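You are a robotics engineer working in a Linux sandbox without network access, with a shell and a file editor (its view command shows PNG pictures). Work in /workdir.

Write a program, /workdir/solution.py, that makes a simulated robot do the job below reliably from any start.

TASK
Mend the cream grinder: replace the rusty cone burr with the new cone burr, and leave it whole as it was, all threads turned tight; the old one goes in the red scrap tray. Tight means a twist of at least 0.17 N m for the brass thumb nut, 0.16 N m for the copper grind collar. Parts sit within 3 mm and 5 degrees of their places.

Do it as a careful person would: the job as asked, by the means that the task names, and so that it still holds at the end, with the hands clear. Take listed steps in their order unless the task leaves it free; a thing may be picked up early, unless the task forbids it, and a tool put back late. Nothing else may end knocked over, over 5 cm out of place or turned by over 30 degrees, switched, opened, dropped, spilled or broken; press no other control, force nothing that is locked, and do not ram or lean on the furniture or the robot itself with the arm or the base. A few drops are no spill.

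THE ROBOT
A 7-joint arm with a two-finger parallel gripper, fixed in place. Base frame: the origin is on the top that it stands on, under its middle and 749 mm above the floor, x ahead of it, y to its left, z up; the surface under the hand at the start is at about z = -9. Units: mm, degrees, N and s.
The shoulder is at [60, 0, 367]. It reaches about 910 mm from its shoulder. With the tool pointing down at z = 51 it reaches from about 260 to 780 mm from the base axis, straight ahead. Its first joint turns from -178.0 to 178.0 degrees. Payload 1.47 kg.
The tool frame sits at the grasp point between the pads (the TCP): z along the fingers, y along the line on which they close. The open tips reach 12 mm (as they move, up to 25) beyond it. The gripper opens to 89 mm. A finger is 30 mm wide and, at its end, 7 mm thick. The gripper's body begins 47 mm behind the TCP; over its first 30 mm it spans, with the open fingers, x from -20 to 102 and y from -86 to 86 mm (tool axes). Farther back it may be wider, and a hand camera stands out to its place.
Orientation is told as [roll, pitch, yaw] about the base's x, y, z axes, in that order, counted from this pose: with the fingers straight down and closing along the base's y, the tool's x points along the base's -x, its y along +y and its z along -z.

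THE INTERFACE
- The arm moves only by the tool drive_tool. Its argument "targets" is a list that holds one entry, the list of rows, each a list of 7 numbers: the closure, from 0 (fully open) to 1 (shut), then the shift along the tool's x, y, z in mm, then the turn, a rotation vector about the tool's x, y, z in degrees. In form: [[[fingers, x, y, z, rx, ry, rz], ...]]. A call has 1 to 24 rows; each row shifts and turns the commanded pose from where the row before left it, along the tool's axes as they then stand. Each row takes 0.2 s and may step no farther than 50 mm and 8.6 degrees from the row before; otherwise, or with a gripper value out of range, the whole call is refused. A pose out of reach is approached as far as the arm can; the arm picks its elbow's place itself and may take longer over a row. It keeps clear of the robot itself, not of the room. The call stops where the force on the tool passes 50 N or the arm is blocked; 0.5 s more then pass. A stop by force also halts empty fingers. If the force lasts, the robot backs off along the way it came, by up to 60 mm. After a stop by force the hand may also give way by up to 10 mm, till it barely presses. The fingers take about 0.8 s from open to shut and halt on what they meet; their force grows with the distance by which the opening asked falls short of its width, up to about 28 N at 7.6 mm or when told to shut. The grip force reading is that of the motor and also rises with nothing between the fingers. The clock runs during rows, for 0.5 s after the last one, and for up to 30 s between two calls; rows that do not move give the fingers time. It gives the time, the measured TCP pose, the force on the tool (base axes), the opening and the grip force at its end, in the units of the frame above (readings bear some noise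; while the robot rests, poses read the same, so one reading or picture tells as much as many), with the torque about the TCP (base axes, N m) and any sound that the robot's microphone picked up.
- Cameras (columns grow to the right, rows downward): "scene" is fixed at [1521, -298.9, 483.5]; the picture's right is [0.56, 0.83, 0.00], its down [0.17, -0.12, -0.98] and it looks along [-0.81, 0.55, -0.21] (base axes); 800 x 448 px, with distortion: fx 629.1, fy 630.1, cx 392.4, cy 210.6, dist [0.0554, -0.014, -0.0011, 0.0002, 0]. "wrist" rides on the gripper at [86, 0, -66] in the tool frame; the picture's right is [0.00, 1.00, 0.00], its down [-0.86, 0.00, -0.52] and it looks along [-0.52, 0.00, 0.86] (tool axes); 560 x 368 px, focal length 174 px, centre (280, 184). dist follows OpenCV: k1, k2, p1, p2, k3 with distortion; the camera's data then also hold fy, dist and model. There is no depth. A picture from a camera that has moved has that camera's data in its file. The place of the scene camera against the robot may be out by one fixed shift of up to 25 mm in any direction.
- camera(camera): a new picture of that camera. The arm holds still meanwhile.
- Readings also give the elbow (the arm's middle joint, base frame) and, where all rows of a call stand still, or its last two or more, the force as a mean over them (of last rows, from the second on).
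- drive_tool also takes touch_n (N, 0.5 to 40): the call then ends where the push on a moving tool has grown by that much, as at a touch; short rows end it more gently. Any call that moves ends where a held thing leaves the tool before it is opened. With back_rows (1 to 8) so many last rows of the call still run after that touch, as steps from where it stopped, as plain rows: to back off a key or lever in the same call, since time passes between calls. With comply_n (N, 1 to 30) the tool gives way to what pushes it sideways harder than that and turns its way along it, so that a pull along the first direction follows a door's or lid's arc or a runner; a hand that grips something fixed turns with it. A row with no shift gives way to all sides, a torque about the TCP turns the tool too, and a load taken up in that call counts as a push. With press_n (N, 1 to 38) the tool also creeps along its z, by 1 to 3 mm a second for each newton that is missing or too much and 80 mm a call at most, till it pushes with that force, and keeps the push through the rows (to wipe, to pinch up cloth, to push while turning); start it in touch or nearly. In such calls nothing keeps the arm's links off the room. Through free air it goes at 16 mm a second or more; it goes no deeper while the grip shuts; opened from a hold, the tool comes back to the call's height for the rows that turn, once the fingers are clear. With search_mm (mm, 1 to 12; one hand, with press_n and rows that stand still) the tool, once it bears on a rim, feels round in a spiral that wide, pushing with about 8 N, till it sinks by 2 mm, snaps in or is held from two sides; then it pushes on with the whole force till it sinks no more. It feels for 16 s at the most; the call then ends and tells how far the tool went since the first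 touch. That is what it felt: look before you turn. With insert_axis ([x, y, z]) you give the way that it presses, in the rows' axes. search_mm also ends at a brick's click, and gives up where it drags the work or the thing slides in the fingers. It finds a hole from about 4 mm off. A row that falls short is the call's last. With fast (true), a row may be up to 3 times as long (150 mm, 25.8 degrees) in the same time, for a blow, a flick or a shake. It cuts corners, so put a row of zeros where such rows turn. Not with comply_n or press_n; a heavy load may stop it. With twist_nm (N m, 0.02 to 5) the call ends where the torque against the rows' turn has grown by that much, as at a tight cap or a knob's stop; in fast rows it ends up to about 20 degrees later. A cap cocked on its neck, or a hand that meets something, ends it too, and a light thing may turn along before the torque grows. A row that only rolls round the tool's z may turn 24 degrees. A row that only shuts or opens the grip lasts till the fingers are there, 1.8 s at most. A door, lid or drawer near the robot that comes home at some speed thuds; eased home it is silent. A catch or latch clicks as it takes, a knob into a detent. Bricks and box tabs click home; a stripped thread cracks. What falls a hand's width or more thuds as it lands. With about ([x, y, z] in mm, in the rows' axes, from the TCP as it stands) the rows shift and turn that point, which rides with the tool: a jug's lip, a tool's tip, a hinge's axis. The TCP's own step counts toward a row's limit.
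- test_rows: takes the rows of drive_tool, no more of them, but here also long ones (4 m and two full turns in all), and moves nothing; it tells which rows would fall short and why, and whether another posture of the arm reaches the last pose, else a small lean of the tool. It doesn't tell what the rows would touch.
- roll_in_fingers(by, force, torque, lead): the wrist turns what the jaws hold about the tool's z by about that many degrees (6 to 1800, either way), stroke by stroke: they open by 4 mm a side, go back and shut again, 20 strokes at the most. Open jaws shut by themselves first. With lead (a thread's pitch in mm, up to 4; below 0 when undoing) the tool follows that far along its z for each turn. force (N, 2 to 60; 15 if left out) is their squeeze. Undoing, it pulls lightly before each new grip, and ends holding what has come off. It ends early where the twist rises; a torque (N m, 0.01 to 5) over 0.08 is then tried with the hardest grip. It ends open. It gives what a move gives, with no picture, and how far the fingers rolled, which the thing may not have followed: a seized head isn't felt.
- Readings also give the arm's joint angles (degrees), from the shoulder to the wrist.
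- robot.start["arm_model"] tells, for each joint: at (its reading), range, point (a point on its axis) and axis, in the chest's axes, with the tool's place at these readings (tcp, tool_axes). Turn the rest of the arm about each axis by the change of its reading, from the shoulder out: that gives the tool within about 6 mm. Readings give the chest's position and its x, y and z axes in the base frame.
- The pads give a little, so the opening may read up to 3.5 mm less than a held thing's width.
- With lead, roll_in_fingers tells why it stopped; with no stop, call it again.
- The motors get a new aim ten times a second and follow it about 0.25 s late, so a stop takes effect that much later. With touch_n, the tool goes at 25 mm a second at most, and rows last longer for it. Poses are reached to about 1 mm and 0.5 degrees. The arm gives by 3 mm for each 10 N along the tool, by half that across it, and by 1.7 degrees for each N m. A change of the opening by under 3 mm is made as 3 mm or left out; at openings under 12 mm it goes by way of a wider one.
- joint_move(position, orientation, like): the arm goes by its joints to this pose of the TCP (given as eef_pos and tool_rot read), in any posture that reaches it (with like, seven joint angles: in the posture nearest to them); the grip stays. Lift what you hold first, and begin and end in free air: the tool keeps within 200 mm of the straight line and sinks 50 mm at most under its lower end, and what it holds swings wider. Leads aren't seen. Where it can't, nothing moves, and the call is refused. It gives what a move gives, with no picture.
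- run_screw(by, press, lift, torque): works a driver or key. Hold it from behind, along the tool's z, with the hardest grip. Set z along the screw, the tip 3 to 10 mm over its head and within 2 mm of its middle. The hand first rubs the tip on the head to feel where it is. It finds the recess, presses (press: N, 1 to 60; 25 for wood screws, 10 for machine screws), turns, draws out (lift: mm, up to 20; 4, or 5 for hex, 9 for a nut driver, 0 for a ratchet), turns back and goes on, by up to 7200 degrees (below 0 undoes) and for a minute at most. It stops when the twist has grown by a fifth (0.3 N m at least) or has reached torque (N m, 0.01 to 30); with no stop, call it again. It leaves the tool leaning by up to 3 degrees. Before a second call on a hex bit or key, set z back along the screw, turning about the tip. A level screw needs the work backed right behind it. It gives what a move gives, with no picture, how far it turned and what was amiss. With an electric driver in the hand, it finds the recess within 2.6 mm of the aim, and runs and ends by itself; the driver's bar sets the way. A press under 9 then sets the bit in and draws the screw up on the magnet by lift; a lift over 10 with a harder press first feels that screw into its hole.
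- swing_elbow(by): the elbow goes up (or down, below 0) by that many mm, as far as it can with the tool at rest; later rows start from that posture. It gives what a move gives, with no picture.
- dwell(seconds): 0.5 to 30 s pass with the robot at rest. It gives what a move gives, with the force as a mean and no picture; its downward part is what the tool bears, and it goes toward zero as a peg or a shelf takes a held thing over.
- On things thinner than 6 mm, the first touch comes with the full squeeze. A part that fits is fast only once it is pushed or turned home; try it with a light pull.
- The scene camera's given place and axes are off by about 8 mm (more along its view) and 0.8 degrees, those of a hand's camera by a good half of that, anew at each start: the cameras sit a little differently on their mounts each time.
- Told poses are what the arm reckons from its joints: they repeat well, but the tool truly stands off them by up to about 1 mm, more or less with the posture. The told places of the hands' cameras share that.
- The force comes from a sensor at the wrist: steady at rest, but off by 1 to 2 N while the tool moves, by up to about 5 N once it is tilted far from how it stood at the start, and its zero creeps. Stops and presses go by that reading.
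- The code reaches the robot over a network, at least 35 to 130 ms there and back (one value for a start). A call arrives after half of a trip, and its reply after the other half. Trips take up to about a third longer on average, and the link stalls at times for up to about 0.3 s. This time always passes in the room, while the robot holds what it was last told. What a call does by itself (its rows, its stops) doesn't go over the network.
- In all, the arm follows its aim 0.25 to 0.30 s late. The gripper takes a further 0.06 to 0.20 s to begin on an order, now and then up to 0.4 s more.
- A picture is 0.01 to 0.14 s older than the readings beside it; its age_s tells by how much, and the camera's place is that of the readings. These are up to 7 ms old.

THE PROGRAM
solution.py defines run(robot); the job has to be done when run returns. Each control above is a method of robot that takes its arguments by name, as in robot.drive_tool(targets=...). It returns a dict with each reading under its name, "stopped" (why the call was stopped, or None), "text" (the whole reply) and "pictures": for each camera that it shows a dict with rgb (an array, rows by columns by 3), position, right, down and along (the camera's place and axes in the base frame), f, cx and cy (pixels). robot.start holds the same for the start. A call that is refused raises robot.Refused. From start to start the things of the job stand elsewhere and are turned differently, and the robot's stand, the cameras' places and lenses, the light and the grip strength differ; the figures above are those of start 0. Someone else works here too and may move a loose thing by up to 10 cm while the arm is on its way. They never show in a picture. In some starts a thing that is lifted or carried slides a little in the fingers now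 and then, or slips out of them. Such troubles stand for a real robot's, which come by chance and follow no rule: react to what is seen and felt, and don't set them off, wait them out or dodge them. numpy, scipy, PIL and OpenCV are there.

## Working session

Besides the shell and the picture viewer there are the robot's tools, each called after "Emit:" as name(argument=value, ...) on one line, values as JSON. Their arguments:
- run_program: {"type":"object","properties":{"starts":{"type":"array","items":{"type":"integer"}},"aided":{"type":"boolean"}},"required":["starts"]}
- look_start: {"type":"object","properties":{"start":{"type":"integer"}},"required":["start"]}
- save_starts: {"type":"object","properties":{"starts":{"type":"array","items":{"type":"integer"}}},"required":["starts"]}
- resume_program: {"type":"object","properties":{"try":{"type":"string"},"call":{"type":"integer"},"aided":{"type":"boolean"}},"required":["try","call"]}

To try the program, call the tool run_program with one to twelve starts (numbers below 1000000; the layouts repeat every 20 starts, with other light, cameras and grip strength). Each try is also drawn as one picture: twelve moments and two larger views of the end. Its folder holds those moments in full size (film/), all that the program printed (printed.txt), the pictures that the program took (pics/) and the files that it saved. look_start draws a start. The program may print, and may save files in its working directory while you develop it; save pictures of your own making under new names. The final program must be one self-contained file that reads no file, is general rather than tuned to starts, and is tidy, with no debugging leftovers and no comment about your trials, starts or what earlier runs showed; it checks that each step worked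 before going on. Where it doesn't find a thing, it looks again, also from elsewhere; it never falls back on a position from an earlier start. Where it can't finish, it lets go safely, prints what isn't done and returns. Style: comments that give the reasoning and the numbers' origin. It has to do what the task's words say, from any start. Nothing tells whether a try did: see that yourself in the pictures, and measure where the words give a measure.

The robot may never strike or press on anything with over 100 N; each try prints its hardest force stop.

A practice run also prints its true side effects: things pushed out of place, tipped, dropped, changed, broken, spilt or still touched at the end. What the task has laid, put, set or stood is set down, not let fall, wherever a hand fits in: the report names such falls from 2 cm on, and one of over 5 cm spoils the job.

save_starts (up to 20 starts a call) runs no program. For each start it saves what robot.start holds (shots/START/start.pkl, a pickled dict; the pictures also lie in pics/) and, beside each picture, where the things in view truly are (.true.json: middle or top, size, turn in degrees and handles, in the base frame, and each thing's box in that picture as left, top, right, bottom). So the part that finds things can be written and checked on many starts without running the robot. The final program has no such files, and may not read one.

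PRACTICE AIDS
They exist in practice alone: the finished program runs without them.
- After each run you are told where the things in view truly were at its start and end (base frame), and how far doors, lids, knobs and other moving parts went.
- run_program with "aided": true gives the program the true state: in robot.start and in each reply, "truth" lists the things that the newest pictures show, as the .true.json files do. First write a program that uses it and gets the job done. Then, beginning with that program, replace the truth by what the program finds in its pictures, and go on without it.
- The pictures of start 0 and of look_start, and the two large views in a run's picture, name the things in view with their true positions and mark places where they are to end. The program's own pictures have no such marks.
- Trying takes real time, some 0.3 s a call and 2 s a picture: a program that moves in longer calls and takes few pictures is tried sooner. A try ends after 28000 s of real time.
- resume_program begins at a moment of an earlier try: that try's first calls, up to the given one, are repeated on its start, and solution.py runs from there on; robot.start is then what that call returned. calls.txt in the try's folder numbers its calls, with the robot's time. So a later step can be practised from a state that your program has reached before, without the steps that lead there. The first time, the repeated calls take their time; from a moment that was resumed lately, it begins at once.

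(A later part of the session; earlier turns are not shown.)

```bash
cd /workdir; n=$(grep -n "bellows slipped" runs/048_start14/log.txt | head -1 | cut -d: -f1); sed -n "$((n-14)),$((n))p" runs/048_start14/log.txt | cut -c1-200
```

```text
 >make_handy bellows
  >find bellows
  >shift bellows
   >right_elbow [223.0 296.2 87.0] H(-79.0 l-41.2,-8.0)
    #224 t562 10r d[-75.7 -321.3 -149.9] rz-43 | [251.7 350.7 394.6] H(61.2 l0.2,-0.1) F [-0.2 0.2 0.0] T0.01 o82.3    
    #225 t566 1r d[0.0 0.0 0.0] rz0 | [252.6 350.5 394.7] H(-78.9 l-41.3,-8.1) F [-0.2 0.8 -0.9] T0.03 o82.3    
   #227 t568 8r d[-170.8 39.5 260.6] rz0 | [222.8 296.4 86.8] H(-79.0 l-41.3,-8.1) F [-0.5 1.1 -0.6] T0.04 o76.3    
   #228 t571 12r d[-38.0 -0.0 42.3] rz-0 touch_n=4.00 | [223.4 296.8 30.5] H(-79.0 l-41.3,-8.1) F [-0.4 0.8 -0.7] T0.03 o76.3    
   #229 t573 4r d[-3.6 0.5 4.8] rz-0 touch_n=3.00 | [223.1 296.3 24.1] H(-79.0 l-41.3,-8.1) F [-0.5 0.9 -0.8] T0.05 o76.3    
    #230 t574 4r d[0.0 0.0 0.0] rz0 | [223.1 296.7 24.5] H(-79.0 l-41.3,-8.1) F [-0.3 1.0 0.0] T0.04 o54.0    
   =shut_on P([24.8 0.0 30.6] t130.1@-180) None 1.10
   #231 t576 3r d[19.4 -0.0 -21.5] rz-0 | [222.7 295.9 53.0] H(-78.9 l-41.1,-8.2) F [0.0 0.9 -1.2] T0.00 o53.2  true[224.0, 287.0, 28.0] tilt101  
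   >set_down [330.7 341.5 35.7] H(51.6 l-31.3,24.8)
    #233 t577 24r d[103.9 -55.4 -23.0] rz-120 | [222.7 295.7 67.0] H(-78.9 l-41.1,-8.2) F [-0.2 0.6 -1.4] T0.02 o54.0 row 1: the held thing left the tool true[224.0, 290.0, 39.0] tilt107  
   !!set_down Trouble('the bellows slipped out of the fingers')
```

```bash
cd /workdir/dev; cat build.sh; ./build.sh; wc -l ../solution.py; awk 'length>120' ../solution.py | head; python3 -m pyflakes ../solution.py 2>&1 | head; diff <(cat final_046.py) ../solution.py | wc -l
```

```text
#!/bin/bash
# core.py = all sources; solution.py = all sources + optional extra files
cd /workdir/dev && cat src/[0-9]*.py > core.py
if [ "$1" != "core" ]; then cat core.py "$@" > ../solution.py; fi
2085 ../solution.py
python3.13: No module named pyflakes
97
```

```bash
cd /workdir/dev; cat src/00_head.py src/10_arm.py
```

```text
"""Replace the cone burr of the cream grinder.

The grinder is a stack of round parts on one upright axis. They come off from
the top, are stood on bare table, and go back in the leaflet's order. Every
part is measured with the hand camera before it is gripped and again in the
fingers, so a part that has been moved or has slipped is dealt with as it is.

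Units are mm, degrees, N and N m. Sizes of parts and of the hand were measured
in pictures and by touch; all places and heights are found anew at run time.
"""
import copy
import re
from contextlib import suppress
from dataclasses import dataclass
from functools import cache, cached_property
from itertools import islice

import cv2
import numpy as np
from scipy import ndimage
from scipy.optimize import least_squares
from scipy.spatial.transform import Rotation

EX, EY, UP = np.eye(3)


class Trouble(Exception):
    """A step did not work out; the message says which."""


class OutOfReach(Trouble):
    """There is no clear way for the arm to do something."""


def unit(v):
    v = np.asarray(v, float)
    return v / np.maximum(np.linalg.norm(v, axis=-1, keepdims=True), 1e-9)


def rot(vector):
    """Matrix of a rotation vector given in degrees."""
    return cv2.Rodrigues(np.radians(np.asarray(vector, float)))[0]


def rotvec(matrix):
    return Rotation.from_matrix(matrix).as_rotvec(degrees=True)


def wrap(angle, period=360.0):
    return (angle + period / 2) % period - period / 2


def compass(angle):
    """Level unit vector(s) at this angle from the base's x axis."""
    a = np.radians(angle)
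    return np.stack([np.cos(a), np.sin(a), np.zeros_like(a)], -1)


def bearing(v):
    return float(np.degrees(np.arctan2(v[1], v[0])))


def angle_between(a, b):
    return float(np.degrees(np.arccos(np.clip(unit(a) @ unit(b), -1, 1))))


def swing(a, b):
    """Rotation vector of the shortest turn from direction a to direction b."""
    return unit(np.cross(a, b)) * angle_between(a, b)


def at_height(p, z):
    return np.array([p[0], p[1], z], float)


def level_distance(a, b):
    return np.linalg.norm(np.asarray(a)[..., :2] - np.asarray(b)[..., :2], axis=-1)


def lattice(*axes):
    """All combinations of the given coordinates, one to a row."""
    return np.stack(np.meshgrid(*axes, indexing="ij"), -1).reshape(-1, len(axes)).astype(float)


# ---------------------------------------------------------------- the arm

FINGERS_DOWN = np.diag([-1.0, 1.0, -1.0])
SHOULDER = np.array([60.0, 0.0, 367.0])
CAMERA = np.array([86.0, 0.0, -66.0])  # in the tool's frame
FULL_OPENING = 89.0
MAX_ROWS = 24
ROW_SHIFT, ROW_TURN, ROW_ROLL = 45.0, 8.4, 23.5  # just inside drive_tool's limits


def tip_reach(opening):
    """How far the tips stand beyond the TCP: the fingers swing forward as they shut."""
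    return float(np.interp(opening, [0, 20, 36, 58, 75, 89], [24.3, 25.3, 24.5, 21.6, 17.5, 12.2]))


def azimuth(p):
    return bearing(p - SHOULDER)


def hand(heading, lean=(0, 0, 0)):
    """Tool axes: fingers down with the camera on the side `heading`, then leant over."""
    return rot(lean) @ rot(UP * (heading + 180)) @ FINGERS_DOWN


def heading_and_lean(axes):
    lean = swing(-UP, axes[:, 2])
    return bearing(rot(-lean) @ axes[:, 0]), lean


def outward_lean(p, angle):
    """The lean that points the fingers away from the robot, which lengthens its reach."""
    return np.cross(compass(azimuth(p)), UP) * angle


@cache
def hand_points(opening):
    """Points on the hull of fingers, body, camera and flange, in the tool's frame."""
    tip, half = tip_reach(opening), opening / 2
    points = []
    for back, thick in ((0, 7), (11, 7), (13, 14), (28, 14), (44, 15), (56, 26), (70, 42), (95, 42)):
        across = [side * (half + t) for side in (-1, 1) for t in (0, thick / 2, thick)]
        points.append(lattice(np.linspace(-15, 15, 5), across, [tip - back]))
    for z, depth, width in ((-47, 20, 52), (-77, 22, 58), (-105, 34, 55), (-130, 38, 45)):
        points.append(lattice([-depth, 0, depth], np.linspace(-width, width, 7), [z]))
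    points.append(lattice([68, 86, 104], [-18, 0, 18], [-46, -66, -88]))
    points += [45 * compass(np.arange(0, 360, 30)) + UP * z for z in (-155, -190, -225, -260)]
    return np.vstack(points)


class Kinematics:
    """The arm's chain, to foresee its reach and where its links will be."""

    def __init__(self, model, chest):
        self.zero = np.array(model["at"])
        self.low, self.high = np.array(model["range"]).T
        self.points = np.array(model["point"]) + chest
        self.axes = np.array(model["axis"])
        self.tcp = np.array(model["tcp"]) + chest
        self.tool = np.array(model["tool_axes"]).T

    def forward(self, q):
        turn, shift = np.eye(3), np.zeros(3)
        points, axes = [], []
        for point, axis, change in zip(self.points, self.axes, q - self.zero):
            points.append(turn @ point + shift)
            axes.append(turn @ axis)
            turn = turn @ rot(axis * change)
            shift = points[-1] - turn @ point
        return turn @ self.tcp + shift, turn @ self.tool, np.array(points), np.array(axes)

    def solve(self, p, axes, q):
        """Joint angles near q that reach the pose with a little to spare, or None."""
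        spare = np.array([3, 3, 3, 3, 3, 3, 4.0])
        # The elbow is straight at about 23 degrees, and is not to come near that.
        low = np.maximum(self.low + spare, [-999, -999, -999, 33, -999, -999, -999])
        for _ in range(30):
            now, now_axes, points, joint_axes = self.forward(q)
            error = np.r_[(p - now) / 300, np.radians(rotvec(axes @ now_axes.T))]
            if np.linalg.norm(error) < 0.006:
                return q
            jacobian = np.vstack([np.cross(joint_axes, now - points).T / 300, joint_axes.T])
            step = jacobian.T @ np.linalg.solve(jacobian @ jacobian.T + 1e-3 * np.eye(6), error)
            step = np.degrees(step) / max(1, np.abs(step).max() / 0.5)
            q = np.clip(q + step, low, self.high - spare)
        return None

    def elbow_up(self, p, axes):
        """The plain posture for a pose: elbow up, in the plane through shoulder and wrist."""
        toward = azimuth(p - 250 * axes[:, 2])
        roll = np.clip(wrap(toward - heading_and_lean(axes)[0]), -165, 165)
        return self.solve(p, axes, np.array([toward, 25, 0, 105, 0, 60, roll], float))

    def link_points(self, q):
        """Points along the middle of the upper arm and of the forearm, which widens toward the wrist."""
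        joints, axes = self.forward(q)[2:]
        forearm = [np.linspace(joints[3], joints[5] + aside * axes[5], 12) for aside in (-60, 0, 60)]
        return np.vstack([np.linspace(joints[1], joints[3], 5)[3:], *forearm])


class Arm:
    """Moves given as poses in the base frame, on top of drive_tool's relative rows."""

    def __init__(self, robot):
        self.robot = robot
        self.thud = False  # whether something has been heard to fall
        self.read(robot.start)
        self.chain = Kinematics(robot.start["arm_model"], robot.start["chest position"])
        self.aim, self.aim_axes = self.p, self.axes  # the commanded pose
        self.closure = float(np.clip(1 - self.opening / FULL_OPENING, 0, 1))

    def read(self, reply):
        self.p = np.array(reply["eef_pos"], float)
        self.axes = Rotation.from_euler("xyz", reply["tool_rot"], degrees=True).as_matrix() @ FINGERS_DOWN
        self.q = np.array(reply["joint angles"], float)
        self.force = np.array(reply.get("mean force", reply["ft_force"]), float)
        self.twist = reply["torque"][2]
        self.opening = reply["opening"]
        self.squeeze = reply["gripper_force"]
        text = reply.get("text", "")
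        self.stopped = reply["stopped"] or ("out of reach" if "out of reach" in text else "")
        self.thud |= "thud" in text

    def order(self, control, **arguments):
        try:
            self.read(control(**arguments))
        except self.robot.Refused as refusal:
            raise Trouble(f"a move was refused ({refusal})") from refusal

    def drive(self, steps, **guards):
        """Run steps (shift, turn) in the tool's axes. True if they ran to their end."""
        for first in range(0, len(steps), MAX_ROWS):
            batch = np.array(steps[first:first + MAX_ROWS], float)
            rows = [[self.closure, *step] for step in batch.tolist()]
            self.order(self.robot.drive_tool, targets=[rows], **guards)
            self.follow_aim(batch)
            if self.stopped:
                return False
        return True

    def follow_aim(self, steps):
        """Keep track of the commanded pose, from which the next rows will start."""
        halted = re.search(r"row (\d+)", self.stopped)
        last = int(halted.group(1)) if halted else None
        for number, step in enumerate(steps[:last], 1):
            shift, share = self.aim_axes @ step[:3], 1.0
            if number == last:
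                share = (self.p - self.aim) @ shift / max(shift @ shift, 1e-6)
            self.aim = self.aim + share * shift
            self.aim_axes = self.aim_axes @ rot(np.clip(share, 0, 1) * step[3:])
        reset = self.stopped and "row's line" not in self.stopped
        if reset or np.linalg.norm(self.aim - self.p) > 10:
            self.aim, self.aim_axes = self.p, self.axes

    def is_at(self, p, axes):
        return np.linalg.norm(self.p - p) < 4 and np.linalg.norm(rotvec(self.axes @ axes.T)) < 2.5

    def settle(self):
        """In free air the tool is at its aim, give or take half a millimetre of scatter."""
        gap = self.p - self.aim
        self.aim = self.aim + gap * (1.0 if np.linalg.norm(gap) > 1.6 else 0.35)
        gap = rotvec(self.axes @ self.aim_axes.T)
        self.aim_axes = rot(gap * (1.0 if np.linalg.norm(gap) > 0.9 else 0.25)) @ self.aim_axes

    def through(self, poses, pace=ROW_SHIFT, rest=0, **guards):
        """Go straight from pose to pose, `pace` mm a row, then stand for `rest` rows."""
        steps, p, axes = [], self.aim, self.aim_axes
        for goal, goal_axes in poses:
            shift, turn = goal - p, rotvec(axes.T @ goal_axes)
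            count = int(max(np.linalg.norm(shift) / pace, np.linalg.norm(turn) / ROW_TURN)) + 1
            for _ in range(count):
                steps.append(np.r_[axes.T @ shift, turn] / count)
                axes = axes @ rot(turn / count)
            p = goal
        return self.drive(steps + [np.zeros(6)] * rest, **guards)

    def can_follow(self, poses):
        """Ask the robot whether its joints, as they now stand, allow a way through these poses."""
        poses = [(self.aim, self.aim_axes), *poses[::-(len(poses) // MAX_ROWS + 1)][::-1]]
        rows = [np.r_[self.closure, (goal - p) @ axes, rotvec(axes.T @ goal_axes)].tolist()
                for (p, axes), (goal, goal_axes) in zip(poses, poses[1:])]
        try:
            return not self.robot.test_rows(targets=[rows])["text"].startswith("would fall short")
        except self.robot.Refused:
            return False

    def move(self, p, axes=None, **options):
        return self.through([(p, self.aim_axes if axes is None else axes)], **options)

    def roll(self, angle, pitch=0.0, sink=0.0, pace=ROW_ROLL, rest=0, **guards):
        """Turn about the tool's z (clockwise from above is positive), following a thread of this pitch."""
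        count = int(abs(angle) / pace) + 1
        step = np.array([0, 0, pitch / 360, 0, 0, 1]) * angle / count
        first = [np.array([0, 0, sink, 0, 0, 0])] if sink else []
        return self.drive(first + [step] * count + [np.zeros(6)] * rest, **guards)

    @property
    def heading(self):
        return heading_and_lean(self.aim_axes)[0]

    @property
    def wound(self):
        """How far the hand is rolled clockwise from the middle of the last joint's range."""
        return wrap(azimuth(self.aim) - self.heading - self.q[6]) + self.q[6]

    def set_opening(self, opening):
        """Have the fingers go to this opening during the next move."""
        self.closure = float(np.clip(1 - opening / FULL_OPENING, 0, 1))

    def fingers(self, opening):
        self.set_opening(opening)
        return self.drive([np.zeros(6)] * 4)  # the extra rows allow for a gripper that starts late

    def swing_to(self, p, axes):
        """Go by the joints into the plain posture. The tool sags on the way: use it high up."""
        posture = self.chain.elbow_up(p, axes)
        if posture is None:
            raise Trouble("a pose is out of the arm's reach")
        angles = Rotation.from_matrix(axes @ FINGERS_DOWN).as_euler("xyz", degrees=True)
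        self.order(self.robot.joint_move, position=p.tolist(), orientation=angles.tolist(), like=posture.tolist())
        self.aim, self.aim_axes = p, axes
        self.settle()


class HeightMap:
    """The top of whatever stands on the table, on a grid about the robot."""

    CELL, HALF = 4.0, 1200.0

    def __init__(self, table):
        ticks = np.arange(-self.HALF, self.HALF, self.CELL)
        self.x, self.y = np.meshgrid(ticks, ticks)
        self.top = np.full(self.x.shape, table, np.float32)

    def local(self, centre, yaw):
        """The cells' coordinates in a frame at `centre`, turned by `yaw`."""
        (c, s, _), dx, dy = compass(yaw), self.x - centre[0], self.y - centre[1]
        return c * dx + s * dy, c * dy - s * dx

    def add(self, cells, top):
        self.top = np.where(cells, np.maximum(self.top, top), self.top).astype(np.float32)

    def add_box(self, centre, yaw, size, top):
        u, v = self.local(centre, yaw)
        self.add((abs(u) < size[0] / 2) & (abs(v) < size[1] / 2), top)

    def add_post(self, centre, radius, top):
        self.add(np.hypot(self.x - centre[0], self.y - centre[1]) < radius, top)

    def widened(self, by):
        size = 2 * int(round(by / self.CELL)) + 1
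        return cv2.dilate(self.top, cv2.getStructuringElement(cv2.MORPH_ELLIPSE, (size, size)))

    def lookup(self, grid, points):
        cells = np.rint((points[..., :2] + self.HALF) / self.CELL).astype(int).clip(0, len(grid) - 1)
        return grid[cells[..., 1], cells[..., 0]]


class Planner:
    """Checks poses and finds ways for the hand and the arm's links over a height map."""

    LINK_RADIUS = 52.0
    WRIST_BACK = 247.0  # from the TCP back to the wrist's middle

    def __init__(self, arm, heights):
        self.arm, self.heights = arm, heights
        self.tight = heights.widened(4)
        self.roomy = heights.widened(16)
        # On the table only the robot's column and mast are taller than this, and it avoids those by itself.
        self.for_links = np.minimum(heights.widened(40), 270)

    def headroom(self, grid, points):
        return float((points[..., 2] - self.heights.lookup(grid, points)).min())

    def reaches(self, p, axes):
        wrist = p - self.WRIST_BACK * axes[:, 2] - SHOULDER
        if np.linalg.norm(wrist) < 260 or np.linalg.norm(wrist[:2]) < 225:  # the arm would fold onto itself
            return False
        chain = self.arm.chain
        q = chain.elbow_up(p, axes)
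        return q is not None and self.headroom(self.for_links, chain.link_points(q)) > self.LINK_RADIUS

    def allows(self, p, axes, hull, margin=0.0):
        """Whether the arm can stand at this pose with `hull` (tool frame) clear of everything."""
        clear = self.headroom(self.roomy if margin else self.tight, p + hull @ axes.T) >= margin
        return clear and self.reaches(p, axes)

    def within_reach(self, p, axes):
        """The point p, drawn in or pushed out as far as the wrist needs at that height."""
        wrist = p - self.WRIST_BACK * axes[:, 2] - SHOULDER
        out = np.hypot(wrist[0], wrist[1])
        # Upper arm and forearm span 640 mm; the wrist's own offset adds or takes the rest.
        farthest = np.sqrt(max(640.0 ** 2 - wrist[2] ** 2, 0)) + 50 * -axes[2, 2]
        return p + at_height(wrist, 0) / out * (np.clip(out, 270, farthest) - out)

    def arch(self, goal, goal_axes, height):
        """Poses up to `height`, round the shoulder to above the goal, and down to it."""
        start, start_axes = self.arm.aim, self.arm.aim_axes
        ends = []
        for p, axes in ((start, start_axes), (goal, goal_axes)):
            heading, lean = heading_and_lean(axes)
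            top = self.within_reach(at_height(p, height), axes) if height > p[2] + 1 else p
            # The last joint cannot pass the side that faces the robot, so the
            # heading is counted from the outward direction and never wrapped.
            toward = azimuth(top - self.WRIST_BACK * axes[:, 2])
            roll = wrap(heading - toward)
            if not ends:
                roll = wrap(roll + self.arm.q[6]) - self.arm.q[6]
            # The lean turns along with the heading, so that what is held at a slant stays upright.
            lean = rot(-UP * heading) @ lean
            ends.append(np.r_[azimuth(top), level_distance(top, SHOULDER), top[2], toward + roll, lean])
        change = ends[1] - ends[0]
        length = np.linalg.norm([np.radians(change[0]) * max(ends[0][1], ends[1][1]), *change[1:3]])
        count = int(max(length / ROW_SHIFT, 1.05 * np.linalg.norm(change[3:]) / ROW_TURN)) + 2
        poses = [(at_height(SHOULDER + s[1] * compass(s[0]), s[2]), hand(s[3], rot(UP * s[3]) @ s[4:]))
                 for s in np.linspace(*ends, count)]
        if np.linalg.norm(poses[0][0] - start) < 1:
            poses = poses[1:]
        if np.linalg.norm(poses[-1][0] - goal) > 1e-3:
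            poses.append((goal, goal_axes))
        return poses

    def passable(self, poses, hull, berth):
        start, goal = self.arm.aim, poses[-1][0]
        p, checks = start, []
        for next_p, axes in poses:
            count = int(np.linalg.norm(next_p - p) / 20) + 2
            checks += [(between, axes) for between in np.linspace(p, next_p, count)[1:]]
            p = next_p
        first, last = start + hull @ self.arm.aim_axes.T, goal + hull @ poses[-1][1].T
        # Near its ends and straight above them, a way may be as tight as the ends themselves are.
        least = min(0, self.headroom(self.tight, first), self.headroom(self.tight, last)) - 0.1
        for p, axes in checks:
            points = p + hull @ axes.T
            if any(abs(points - end).max() < 45 or level_distance(points, end).max() < 3 for end in (first, last)):
                if self.headroom(self.tight, points) < least:
                    return False
            elif self.headroom(self.roomy, points) < berth:
                return False
        return all(self.reaches(p, axes) for p, axes in checks[2::3])

    def route(self, goal, goal_axes, hull, berth=14.0):
        """The lowest way to a pose that passes `berth` above everything, or None."""
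        lowest = min(self.arm.aim[2], goal[2])
        if level_distance(self.arm.aim, goal) > 100:
            # Low things may have been moved since they were seen, so long ways pass over them all.
            lowest = max(lowest, self.heights.top.min() + 52 - (hull @ goal_axes.T)[:, 2].min())
        for height in np.arange(lowest, 480, 30):
            poses = self.arch(goal, goal_axes, height)
            if self.passable(poses, hull, berth):
                return poses
        return None
```

Emit:
run_program(starts=[112,113,114,115,116,117,118,119,120,121,122,123])

```text
start 112: the program ran to its end; ended at 777 s after 393 calls; force stops 0; side effects: none; picture: runs/049_start112/film.png
truly, at the start (base frame, mm): cream grinder middle [430.0, 261.0, 83.0], turned -10.0 degrees; new cone burr middle [611.0, 287.0, 4.0], turned -76.0 degrees; dosing hopper middle [433.0, 279.0, 183.0], turned -10.0 degrees; bellows middle [433.0, 279.0, 218.0], turned -10.0 degrees; bellows lid middle [433.0, 279.0, 247.0], turned -10.0 degrees; copper grind collar middle [433.0, 279.0, 152.0], turned -10.0 degrees; red scrap tray top [247.0, 402.0, -4.0], turned -1.0 degrees
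truly, at the end (base frame, mm): cream grinder middle [430.0, 261.0, 83.0], turned -10.0 degrees; dosing hopper middle [433.0, 280.0, 183.0], turned -10.0 degrees; bellows middle [433.0, 280.0, 218.0], turned -10.0 degrees; bellows lid middle [433.0, 280.0, 247.0], turned -10.0 degrees; copper grind collar middle [433.0, 280.0, 152.0], turned 37.0 degrees; rusty cone burr middle [246.0, 401.0, 11.0], turned 17.0 degrees; red scrap tray top [247.0, 402.0, -4.0], turned -1.0 degrees
The grinder is mended.

start 113: the program ran to its end; ended at 2169 s after 3247 calls; force stops 0; side effects: none; picture: runs/049_start113/film.png
truly, at the start (base frame, mm): cream grinder middle [168.0, 487.0, 85.0], turned -53.0 degrees; new cone burr middle [298.0, 311.0, 21.0], turned -125.0 degrees; dosing hopper middle [183.0, 498.0, 185.0], turned -53.0 degrees; bellows middle [183.0, 498.0, 221.0], turned -53.0 degrees; bellows lid middle [183.0, 498.0, 249.0], turned -53.0 degrees; copper grind collar middle [183.0, 498.0, 154.0], turned -53.0 degrees; red scrap tray top [7.0, 681.0, -2.0], turned -40.0 degrees
truly, at the end (base frame, mm): cream grinder middle [168.0, 487.0, 85.0], turned -53.0 degrees; new cone burr middle [184.0, 498.0, 151.0], turned -101.0 degrees; ring burr middle [29.0, 392.0, 5.0], turned -85.0 degrees; dosing hopper middle [-97.0, 477.0, 17.0], turned -21.0 degrees; bellows middle [-97.0, 477.0, 52.0], turned -21.0 degrees; bellows lid middle [-97.0, 477.0, 81.0], turned -21.0 degrees; brass thumb nut middle [-163.0, 351.0, 1.0], turned -79.0 degrees; copper grind collar middle [132.0, 326.0, 11.0], turned -151.0 degrees; rusty cone burr middle [7.0, 683.0, 13.0], turned -35.0 degrees; red scrap tray top [7.0, 681.0, -2.0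], turned -40.0 degrees; red t-shirt middle [381.0, 628.0, 16.0], its own corners (two of the hem, then the upper outer ends) [[351.0, 582.0, -3.0], [382.0, 635.0, -4.0], [441.0, 593.0, -5.0], [284.0, 703.0, -4.0]], the middle of its top edge [402.0, 682.0, -4.0], 22% lying open
Trying again: the brass thumb nut cannot be reached.
Trying again: the brass thumb nut is nowhere to be seen.
Trying again: the brass thumb nut is nowhere to be seen.
Giving up: the brass thumb nut is nowhere to be seen.
Not done: fit the brass thumb nut; fit the ring burr; fit the copper grind collar; fit the hopper with its bellows and lid; see that the rusty cone burr is still in the tray.

start 114: the program ran to its end; ended at 809 s after 407 calls; force stops 0; side effects: none; picture: runs/049_start114/film.png
truly, at the start (base frame, mm): cream grinder middle [481.0, 149.0, 83.0], turned -103.0 degrees; new cone burr middle [400.0, -175.0, 4.0], turned -4.0 degrees; dosing hopper middle [500.0, 144.0, 182.0], turned -103.0 degrees; bellows middle [500.0, 144.0, 218.0], turned -103.0 degrees; bellows lid middle [500.0, 144.0, 246.0], turned -103.0 degrees; copper grind collar middle [500.0, 144.0, 152.0], turned -103.0 degrees; spare part card middle [387.0, -100.0, 4.0], turned -159.0 degrees
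truly, at the end (base frame, mm): cream grinder middle [481.0, 149.0, 83.0], turned -104.0 degrees; dosing hopper middle [501.0, 144.0, 182.0], turned -103.0 degrees; bellows middle [501.0, 144.0, 218.0], turned -103.0 degrees; bellows lid middle [501.0, 144.0, 246.0], turned -103.0 degrees; copper grind collar middle [500.0, 144.0, 152.0], turned -59.0 degrees
The grinder is mended.

start 115: the program ran to its end; ended at 829 s after 395 calls; force stops 0; side effects: none; picture: runs/049_start115/film.png
truly, at the start (base frame, mm): cream grinder middle [491.0, -229.0, 88.0], turned -38.0 degrees; new cone burr middle [734.0, -258.0, 24.0], turned -71.0 degrees; dosing hopper middle [503.0, -214.0, 188.0], turned -38.0 degrees; bellows middle [503.0, -214.0, 224.0], turned -38.0 degrees; bellows lid middle [503.0, -214.0, 252.0], turned -38.0 degrees; copper grind collar middle [503.0, -214.0, 158.0], turned -38.0 degrees; red scrap tray top [362.0, 113.0, 1.0], turned -82.0 degrees
truly, at the end (base frame, mm): cream grinder middle [491.0, -229.0, 88.0], turned -38.0 degrees; dosing hopper middle [503.0, -214.0, 188.0], turned -38.0 degrees; bellows middle [503.0, -213.0, 224.0], turned -36.0 degrees; bellows lid middle [503.0, -213.0, 252.0], turned -34.0 degrees; copper grind collar middle [503.0, -214.0, 158.0], turned 5.0 degrees; rusty cone burr middle [363.0, 113.0, 16.0], turned 8.0 degrees; red scrap tray top [362.0, 113.0, 1.0], turned -82.0 degrees; spare part card middle [714.0, -232.0, 9.0], turned -52.0 degrees
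Trying again: the brass thumb nut slipped out of the fingers.
The grinder is mended.

start 116: the program ran to its end; ended at 767 s after 367 calls; force stops 0; side effects: none; picture: runs/049_start116/film.png
truly, at the start (base frame, mm): cream grinder middle [463.0, 84.0, 89.0], turned -142.0 degrees; new cone burr middle [413.0, -99.0, 25.0], turned -6.0 degrees; dosing hopper middle [475.0, 70.0, 189.0], turned -142.0 degrees; bellows middle [475.0, 70.0, 224.0], turned -142.0 degrees; bellows lid middle [475.0, 70.0, 253.0], turned -142.0 degrees; copper grind collar middle [475.0, 70.0, 158.0], turned -142.0 degrees; red scrap tray top [642.0, 310.0, 2.0], turned -135.0 degrees
truly, at the end (base frame, mm): cream grinder middle [463.0, 85.0, 89.0], turned -142.0 degrees; dosing hopper middle [475.0, 70.0, 189.0], turned -142.0 degrees; bellows middle [475.0, 70.0, 224.0], turned -142.0 degrees; bellows lid middle [475.0, 70.0, 253.0], turned -142.0 degrees; copper grind collar middle [475.0, 70.0, 158.0], turned -98.0 degrees; rusty cone burr middle [642.0, 311.0, 17.0], turned -130.0 degrees; red scrap tray top [642.0, 310.0, 2.0], turned -135.0 degrees; spare part card middle [387.0, -99.0, 10.0], turned -117.0 degrees
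The grinder is mended.

start 117: the program ran to its end; ended at 836 s after 418 calls; force stops 0; side effects: none; picture: runs/049_start117/film.png
truly, at the start (base frame, mm): cream grinder middle [502.0, 217.0, 90.0], turned -57.0 degrees; new cone burr middle [772.0, 206.0, 26.0], turned -26.0 degrees; dosing hopper middle [518.0, 227.0, 190.0], turned -57.0 degrees; bellows middle [518.0, 227.0, 225.0], turned -57.0 degrees; bellows lid middle [518.0, 227.0, 254.0], turned -57.0 degrees; copper grind collar middle [518.0, 227.0, 159.0], turned -57.0 degrees; red scrap tray top [315.0, 368.0, 3.0], turned -31.0 degrees
truly, at the end (base frame, mm): cream grinder middle [502.0, 217.0, 90.0], turned -57.0 degrees; dosing hopper middle [517.0, 227.0, 190.0], turned -57.0 degrees; bellows middle [517.0, 227.0, 225.0], turned -57.0 degrees; bellows lid middle [518.0, 228.0, 254.0], turned -56.0 degrees; copper grind collar middle [518.0, 227.0, 159.0], turned -16.0 degrees; rusty cone burr middle [313.0, 368.0, 18.0], turned -28.0 degrees; red scrap tray top [315.0, 368.0, 3.0], turned -31.0 degrees
truly, parts that move: brown cake box right side turns from 90 (shut) to 0 (open) degrees: 0 at the start, 0 to 0 on the way, 0 at the end; brown cake box right front ear turns from 90 (shut) to 0 (open) degrees: -0 at the start, -0 to -0 on the way, -0 at the end
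Trying again: the brass thumb nut slipped out of the fingers.
The grinder is mended.

start 118: the program ran to its end; ended at 758 s after 380 calls; force stops 0; side effects: none; picture: runs/049_start118/film.png
truly, at the start (base frame, mm): cream grinder middle [504.0, 108.0, 91.0], turned 1.0 degrees; new cone burr middle [720.0, 249.0, 27.0], turned -97.0 degrees; dosing hopper middle [504.0, 127.0, 190.0], turned 1.0 degrees; bellows middle [504.0, 127.0, 226.0], turned 1.0 degrees; bellows lid middle [504.0, 127.0, 254.0], turned 1.0 degrees; copper grind collar middle [504.0, 127.0, 160.0], turned 1.0 degrees; red scrap tray top [292.0, 321.0, 4.0], turned 19.0 degrees
truly, at the end (base frame, mm): cream grinder middle [504.0, 108.0, 91.0], turned 1.0 degrees; dosing hopper middle [504.0, 127.0, 190.0], turned 1.0 degrees; bellows middle [504.0, 127.0, 226.0], turned 1.0 degrees; bellows lid middle [504.0, 127.0, 254.0], turned 1.0 degrees; copper grind collar middle [504.0, 127.0, 160.0], turned 45.0 degrees; rusty cone burr middle [293.0, 320.0, 19.0], turned 37.0 degrees; red scrap tray top [292.0, 321.0, 4.0], turned 19.0 degrees
The grinder is mended.

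start 119: the program ran to its end; ended at 249 s after 91 calls; force stops 0; side effects: none; picture: runs/049_start119/film.png
truly, at the start (base frame, mm): cream grinder middle [412.0, 292.0, 86.0], turned 43.0 degrees; new cone burr middle [550.0, 528.0, 7.0], turned -141.0 degrees; dosing hopper middle [399.0, 306.0, 185.0], turned 43.0 degrees; bellows middle [399.0, 306.0, 221.0], turned 43.0 degrees; bellows lid middle [399.0, 306.0, 249.0], turned 43.0 degrees; copper grind collar middle [399.0, 306.0, 155.0], turned 43.0 degrees; red scrap tray top [199.0, 463.0, -1.0], turned 17.0 degrees
truly, at the end (base frame, mm): cream grinder middle [412.0, 292.0, 86.0], turned 43.0 degrees; new cone burr middle [550.0, 528.0, 7.0], turned -141.0 degrees; dosing hopper middle [399.0, 306.0, 185.0], turned 43.0 degrees; bellows middle [399.0, 306.0, 221.0], turned 43.0 degrees; bellows lid middle [399.0, 306.0, 249.0], turned 43.0 degrees; copper grind collar middle [399.0, 306.0, 155.0], turned 43.0 degrees; red scrap tray top [199.0, 463.0, -1.0], turned 17.0 degrees
Trying again: the new cone burr cannot be reached.
Trying again: the new cone burr cannot be reached.
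Trying again: the new cone burr cannot be reached.
Giving up: the new cone burr cannot be reached.
Not done: find the new cone burr; take off the hopper with its bellows and lid; take off the copper grind collar; take off the ring burr; take off the brass thumb nut; put the rusty cone burr in the scrap tray; fit the new cone burr; fit the brass thumb nut; fit the ring burr; fit the copper grind collar; fit the hopper with its bellows and lid; see that the rusty cone burr is still in the tray.

start 120: the program ran to its end; ended at 843 s after 406 calls; force stops 0; side effects: none; picture: runs/049_start120/film.png
truly, at the start (base frame, mm): cream grinder middle [425.0, 297.0, 90.0], turned 13.0 degrees; new cone burr middle [512.0, 444.0, 11.0], turned -77.0 degrees; dosing hopper middle [421.0, 316.0, 189.0], turned 13.0 degrees; bellows middle [421.0, 316.0, 225.0], turned 13.0 degrees; bellows lid middle [421.0, 316.0, 253.0], turned 13.0 degrees; copper grind collar middle [421.0, 316.0, 159.0], turned 13.0 degrees; red scrap tray top [134.0, 395.0, 3.0], turned 29.0 degrees
truly, at the end (base frame, mm): cream grinder middle [425.0, 297.0, 90.0], turned 13.0 degrees; dosing hopper middle [422.0, 315.0, 189.0], turned 13.0 degrees; bellows middle [421.0, 315.0, 225.0], turned 13.0 degrees; bellows lid middle [421.0, 315.0, 253.0], turned 13.0 degrees; copper grind collar middle [421.0, 316.0, 159.0], turned 56.0 degrees; rusty cone burr middle [131.0, 396.0, 18.0], turned 58.0 degrees; red scrap tray top [134.0, 395.0, 3.0], turned 29.0 degrees; spare part card middle [604.0, 428.0, 11.0], turned 7.0 degrees
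The grinder is mended.

start 121: the program ran to its end; ended at 824 s after 409 calls; force stops 0; side effects: none; picture: runs/049_start121/film.png
truly, at the start (base frame, mm): cream grinder middle [428.0, 367.0, 83.0], turned 14.0 degrees; new cone burr middle [686.0, 389.0, 4.0], turned -103.0 degrees; dosing hopper middle [423.0, 386.0, 183.0], turned 14.0 degrees; bellows middle [423.0, 386.0, 218.0], turned 14.0 degrees; bellows lid middle [423.0, 386.0, 247.0], turned 14.0 degrees; copper grind collar middle [423.0, 386.0, 152.0], turned 14.0 degrees; red scrap tray top [189.0, 397.0, -4.0], turned 32.0 degrees
truly, at the end (base frame, mm): cream grinder middle [428.0, 367.0, 83.0], turned 14.0 degrees; dosing hopper middle [424.0, 386.0, 183.0], turned 14.0 degrees; bellows middle [423.0, 386.0, 218.0], turned 12.0 degrees; bellows lid middle [423.0, 385.0, 247.0], turned 12.0 degrees; copper grind collar middle [423.0, 386.0, 152.0], turned 62.0 degrees; rusty cone burr middle [188.0, 396.0, 11.0], turned 41.0 degrees; red scrap tray top [189.0, 397.0, -4.0], turned 32.0 degrees; spare part card middle [604.0, 425.0, 4.0], turned -22.0 degrees
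The grinder is mended.

start 122: the program ran to its end; ended at 775 s after 379 calls; force stops 0; side effects: none; picture: runs/049_start122/film.png
truly, at the start (base frame, mm): cream grinder middle [252.0, 375.0, 88.0], turned -37.0 degrees; new cone burr middle [372.0, 189.0, 24.0], turned 11.0 degrees; dosing hopper middle [264.0, 390.0, 188.0], turned -37.0 degrees; bellows middle [264.0, 390.0, 223.0], turned -37.0 degrees; bellows lid middle [264.0, 390.0, 252.0], turned -37.0 degrees; copper grind collar middle [264.0, 390.0, 157.0], turned -37.0 degrees; red scrap tray top [188.0, 692.0, 1.0], turned -55.0 degrees
truly, at the end (base frame, mm): cream grinder middle [252.0, 375.0, 88.0], turned -37.0 degrees; dosing hopper middle [263.0, 391.0, 188.0], turned -37.0 degrees; bellows middle [263.0, 391.0, 223.0], turned -37.0 degrees; bellows lid middle [263.0, 391.0, 252.0], turned -37.0 degrees; copper grind collar middle [264.0, 391.0, 157.0], turned 13.0 degrees; rusty cone burr middle [188.0, 690.0, 16.0], turned -20.0 degrees; red scrap tray top [188.0, 692.0, 1.0], turned -55.0 degrees; spare part card middle [363.0, 220.0, 9.0], turned -74.0 degrees
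The grinder is mended.

start 123: the program ran to its end; ended at 843 s after 393 calls; force stops 0; side effects: none; picture: runs/049_start123/film.png
truly, at the start (base frame, mm): cream grinder middle [392.0, 446.0, 81.0], turned 22.0 degrees; new cone burr middle [562.0, 369.0, 17.0], turned 63.0 degrees; dosing hopper middle [385.0, 464.0, 181.0], turned 22.0 degrees; bellows middle [385.0, 464.0, 216.0], turned 22.0 degrees; bellows lid middle [385.0, 464.0, 245.0], turned 22.0 degrees; copper grind collar middle [385.0, 464.0, 150.0], turned 22.0 degrees; red scrap tray top [158.0, 438.0, -6.0], turned 13.0 degrees
truly, at the end (base frame, mm): cream grinder middle [392.0, 446.0, 81.0], turned 22.0 degrees; dosing hopper middle [385.0, 464.0, 181.0], turned 21.0 degrees; bellows middle [385.0, 464.0, 216.0], turned 21.0 degrees; bellows lid middle [385.0, 464.0, 245.0], turned 21.0 degrees; copper grind collar middle [385.0, 464.0, 150.0], turned 93.0 degrees; rusty cone burr middle [160.0, 438.0, 9.0], turned 44.0 degrees; red scrap tray top [158.0, 438.0, -6.0], turned 13.0 degrees; red t-shirt middle [344.0, 668.0, 12.0], its own corners (two of the hem, then the upper outer ends) [[369.0, 618.0, -7.0], [338.0, 672.0, -8.0], [404.0, 703.0, -9.0], [230.0, 620.0, -8.0]], the middle of its top edge [307.0, 712.0, -8.0], 22% lying open
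Trying again: the copper grind collar slipped out of the fingers.
The grinder is mended.
```

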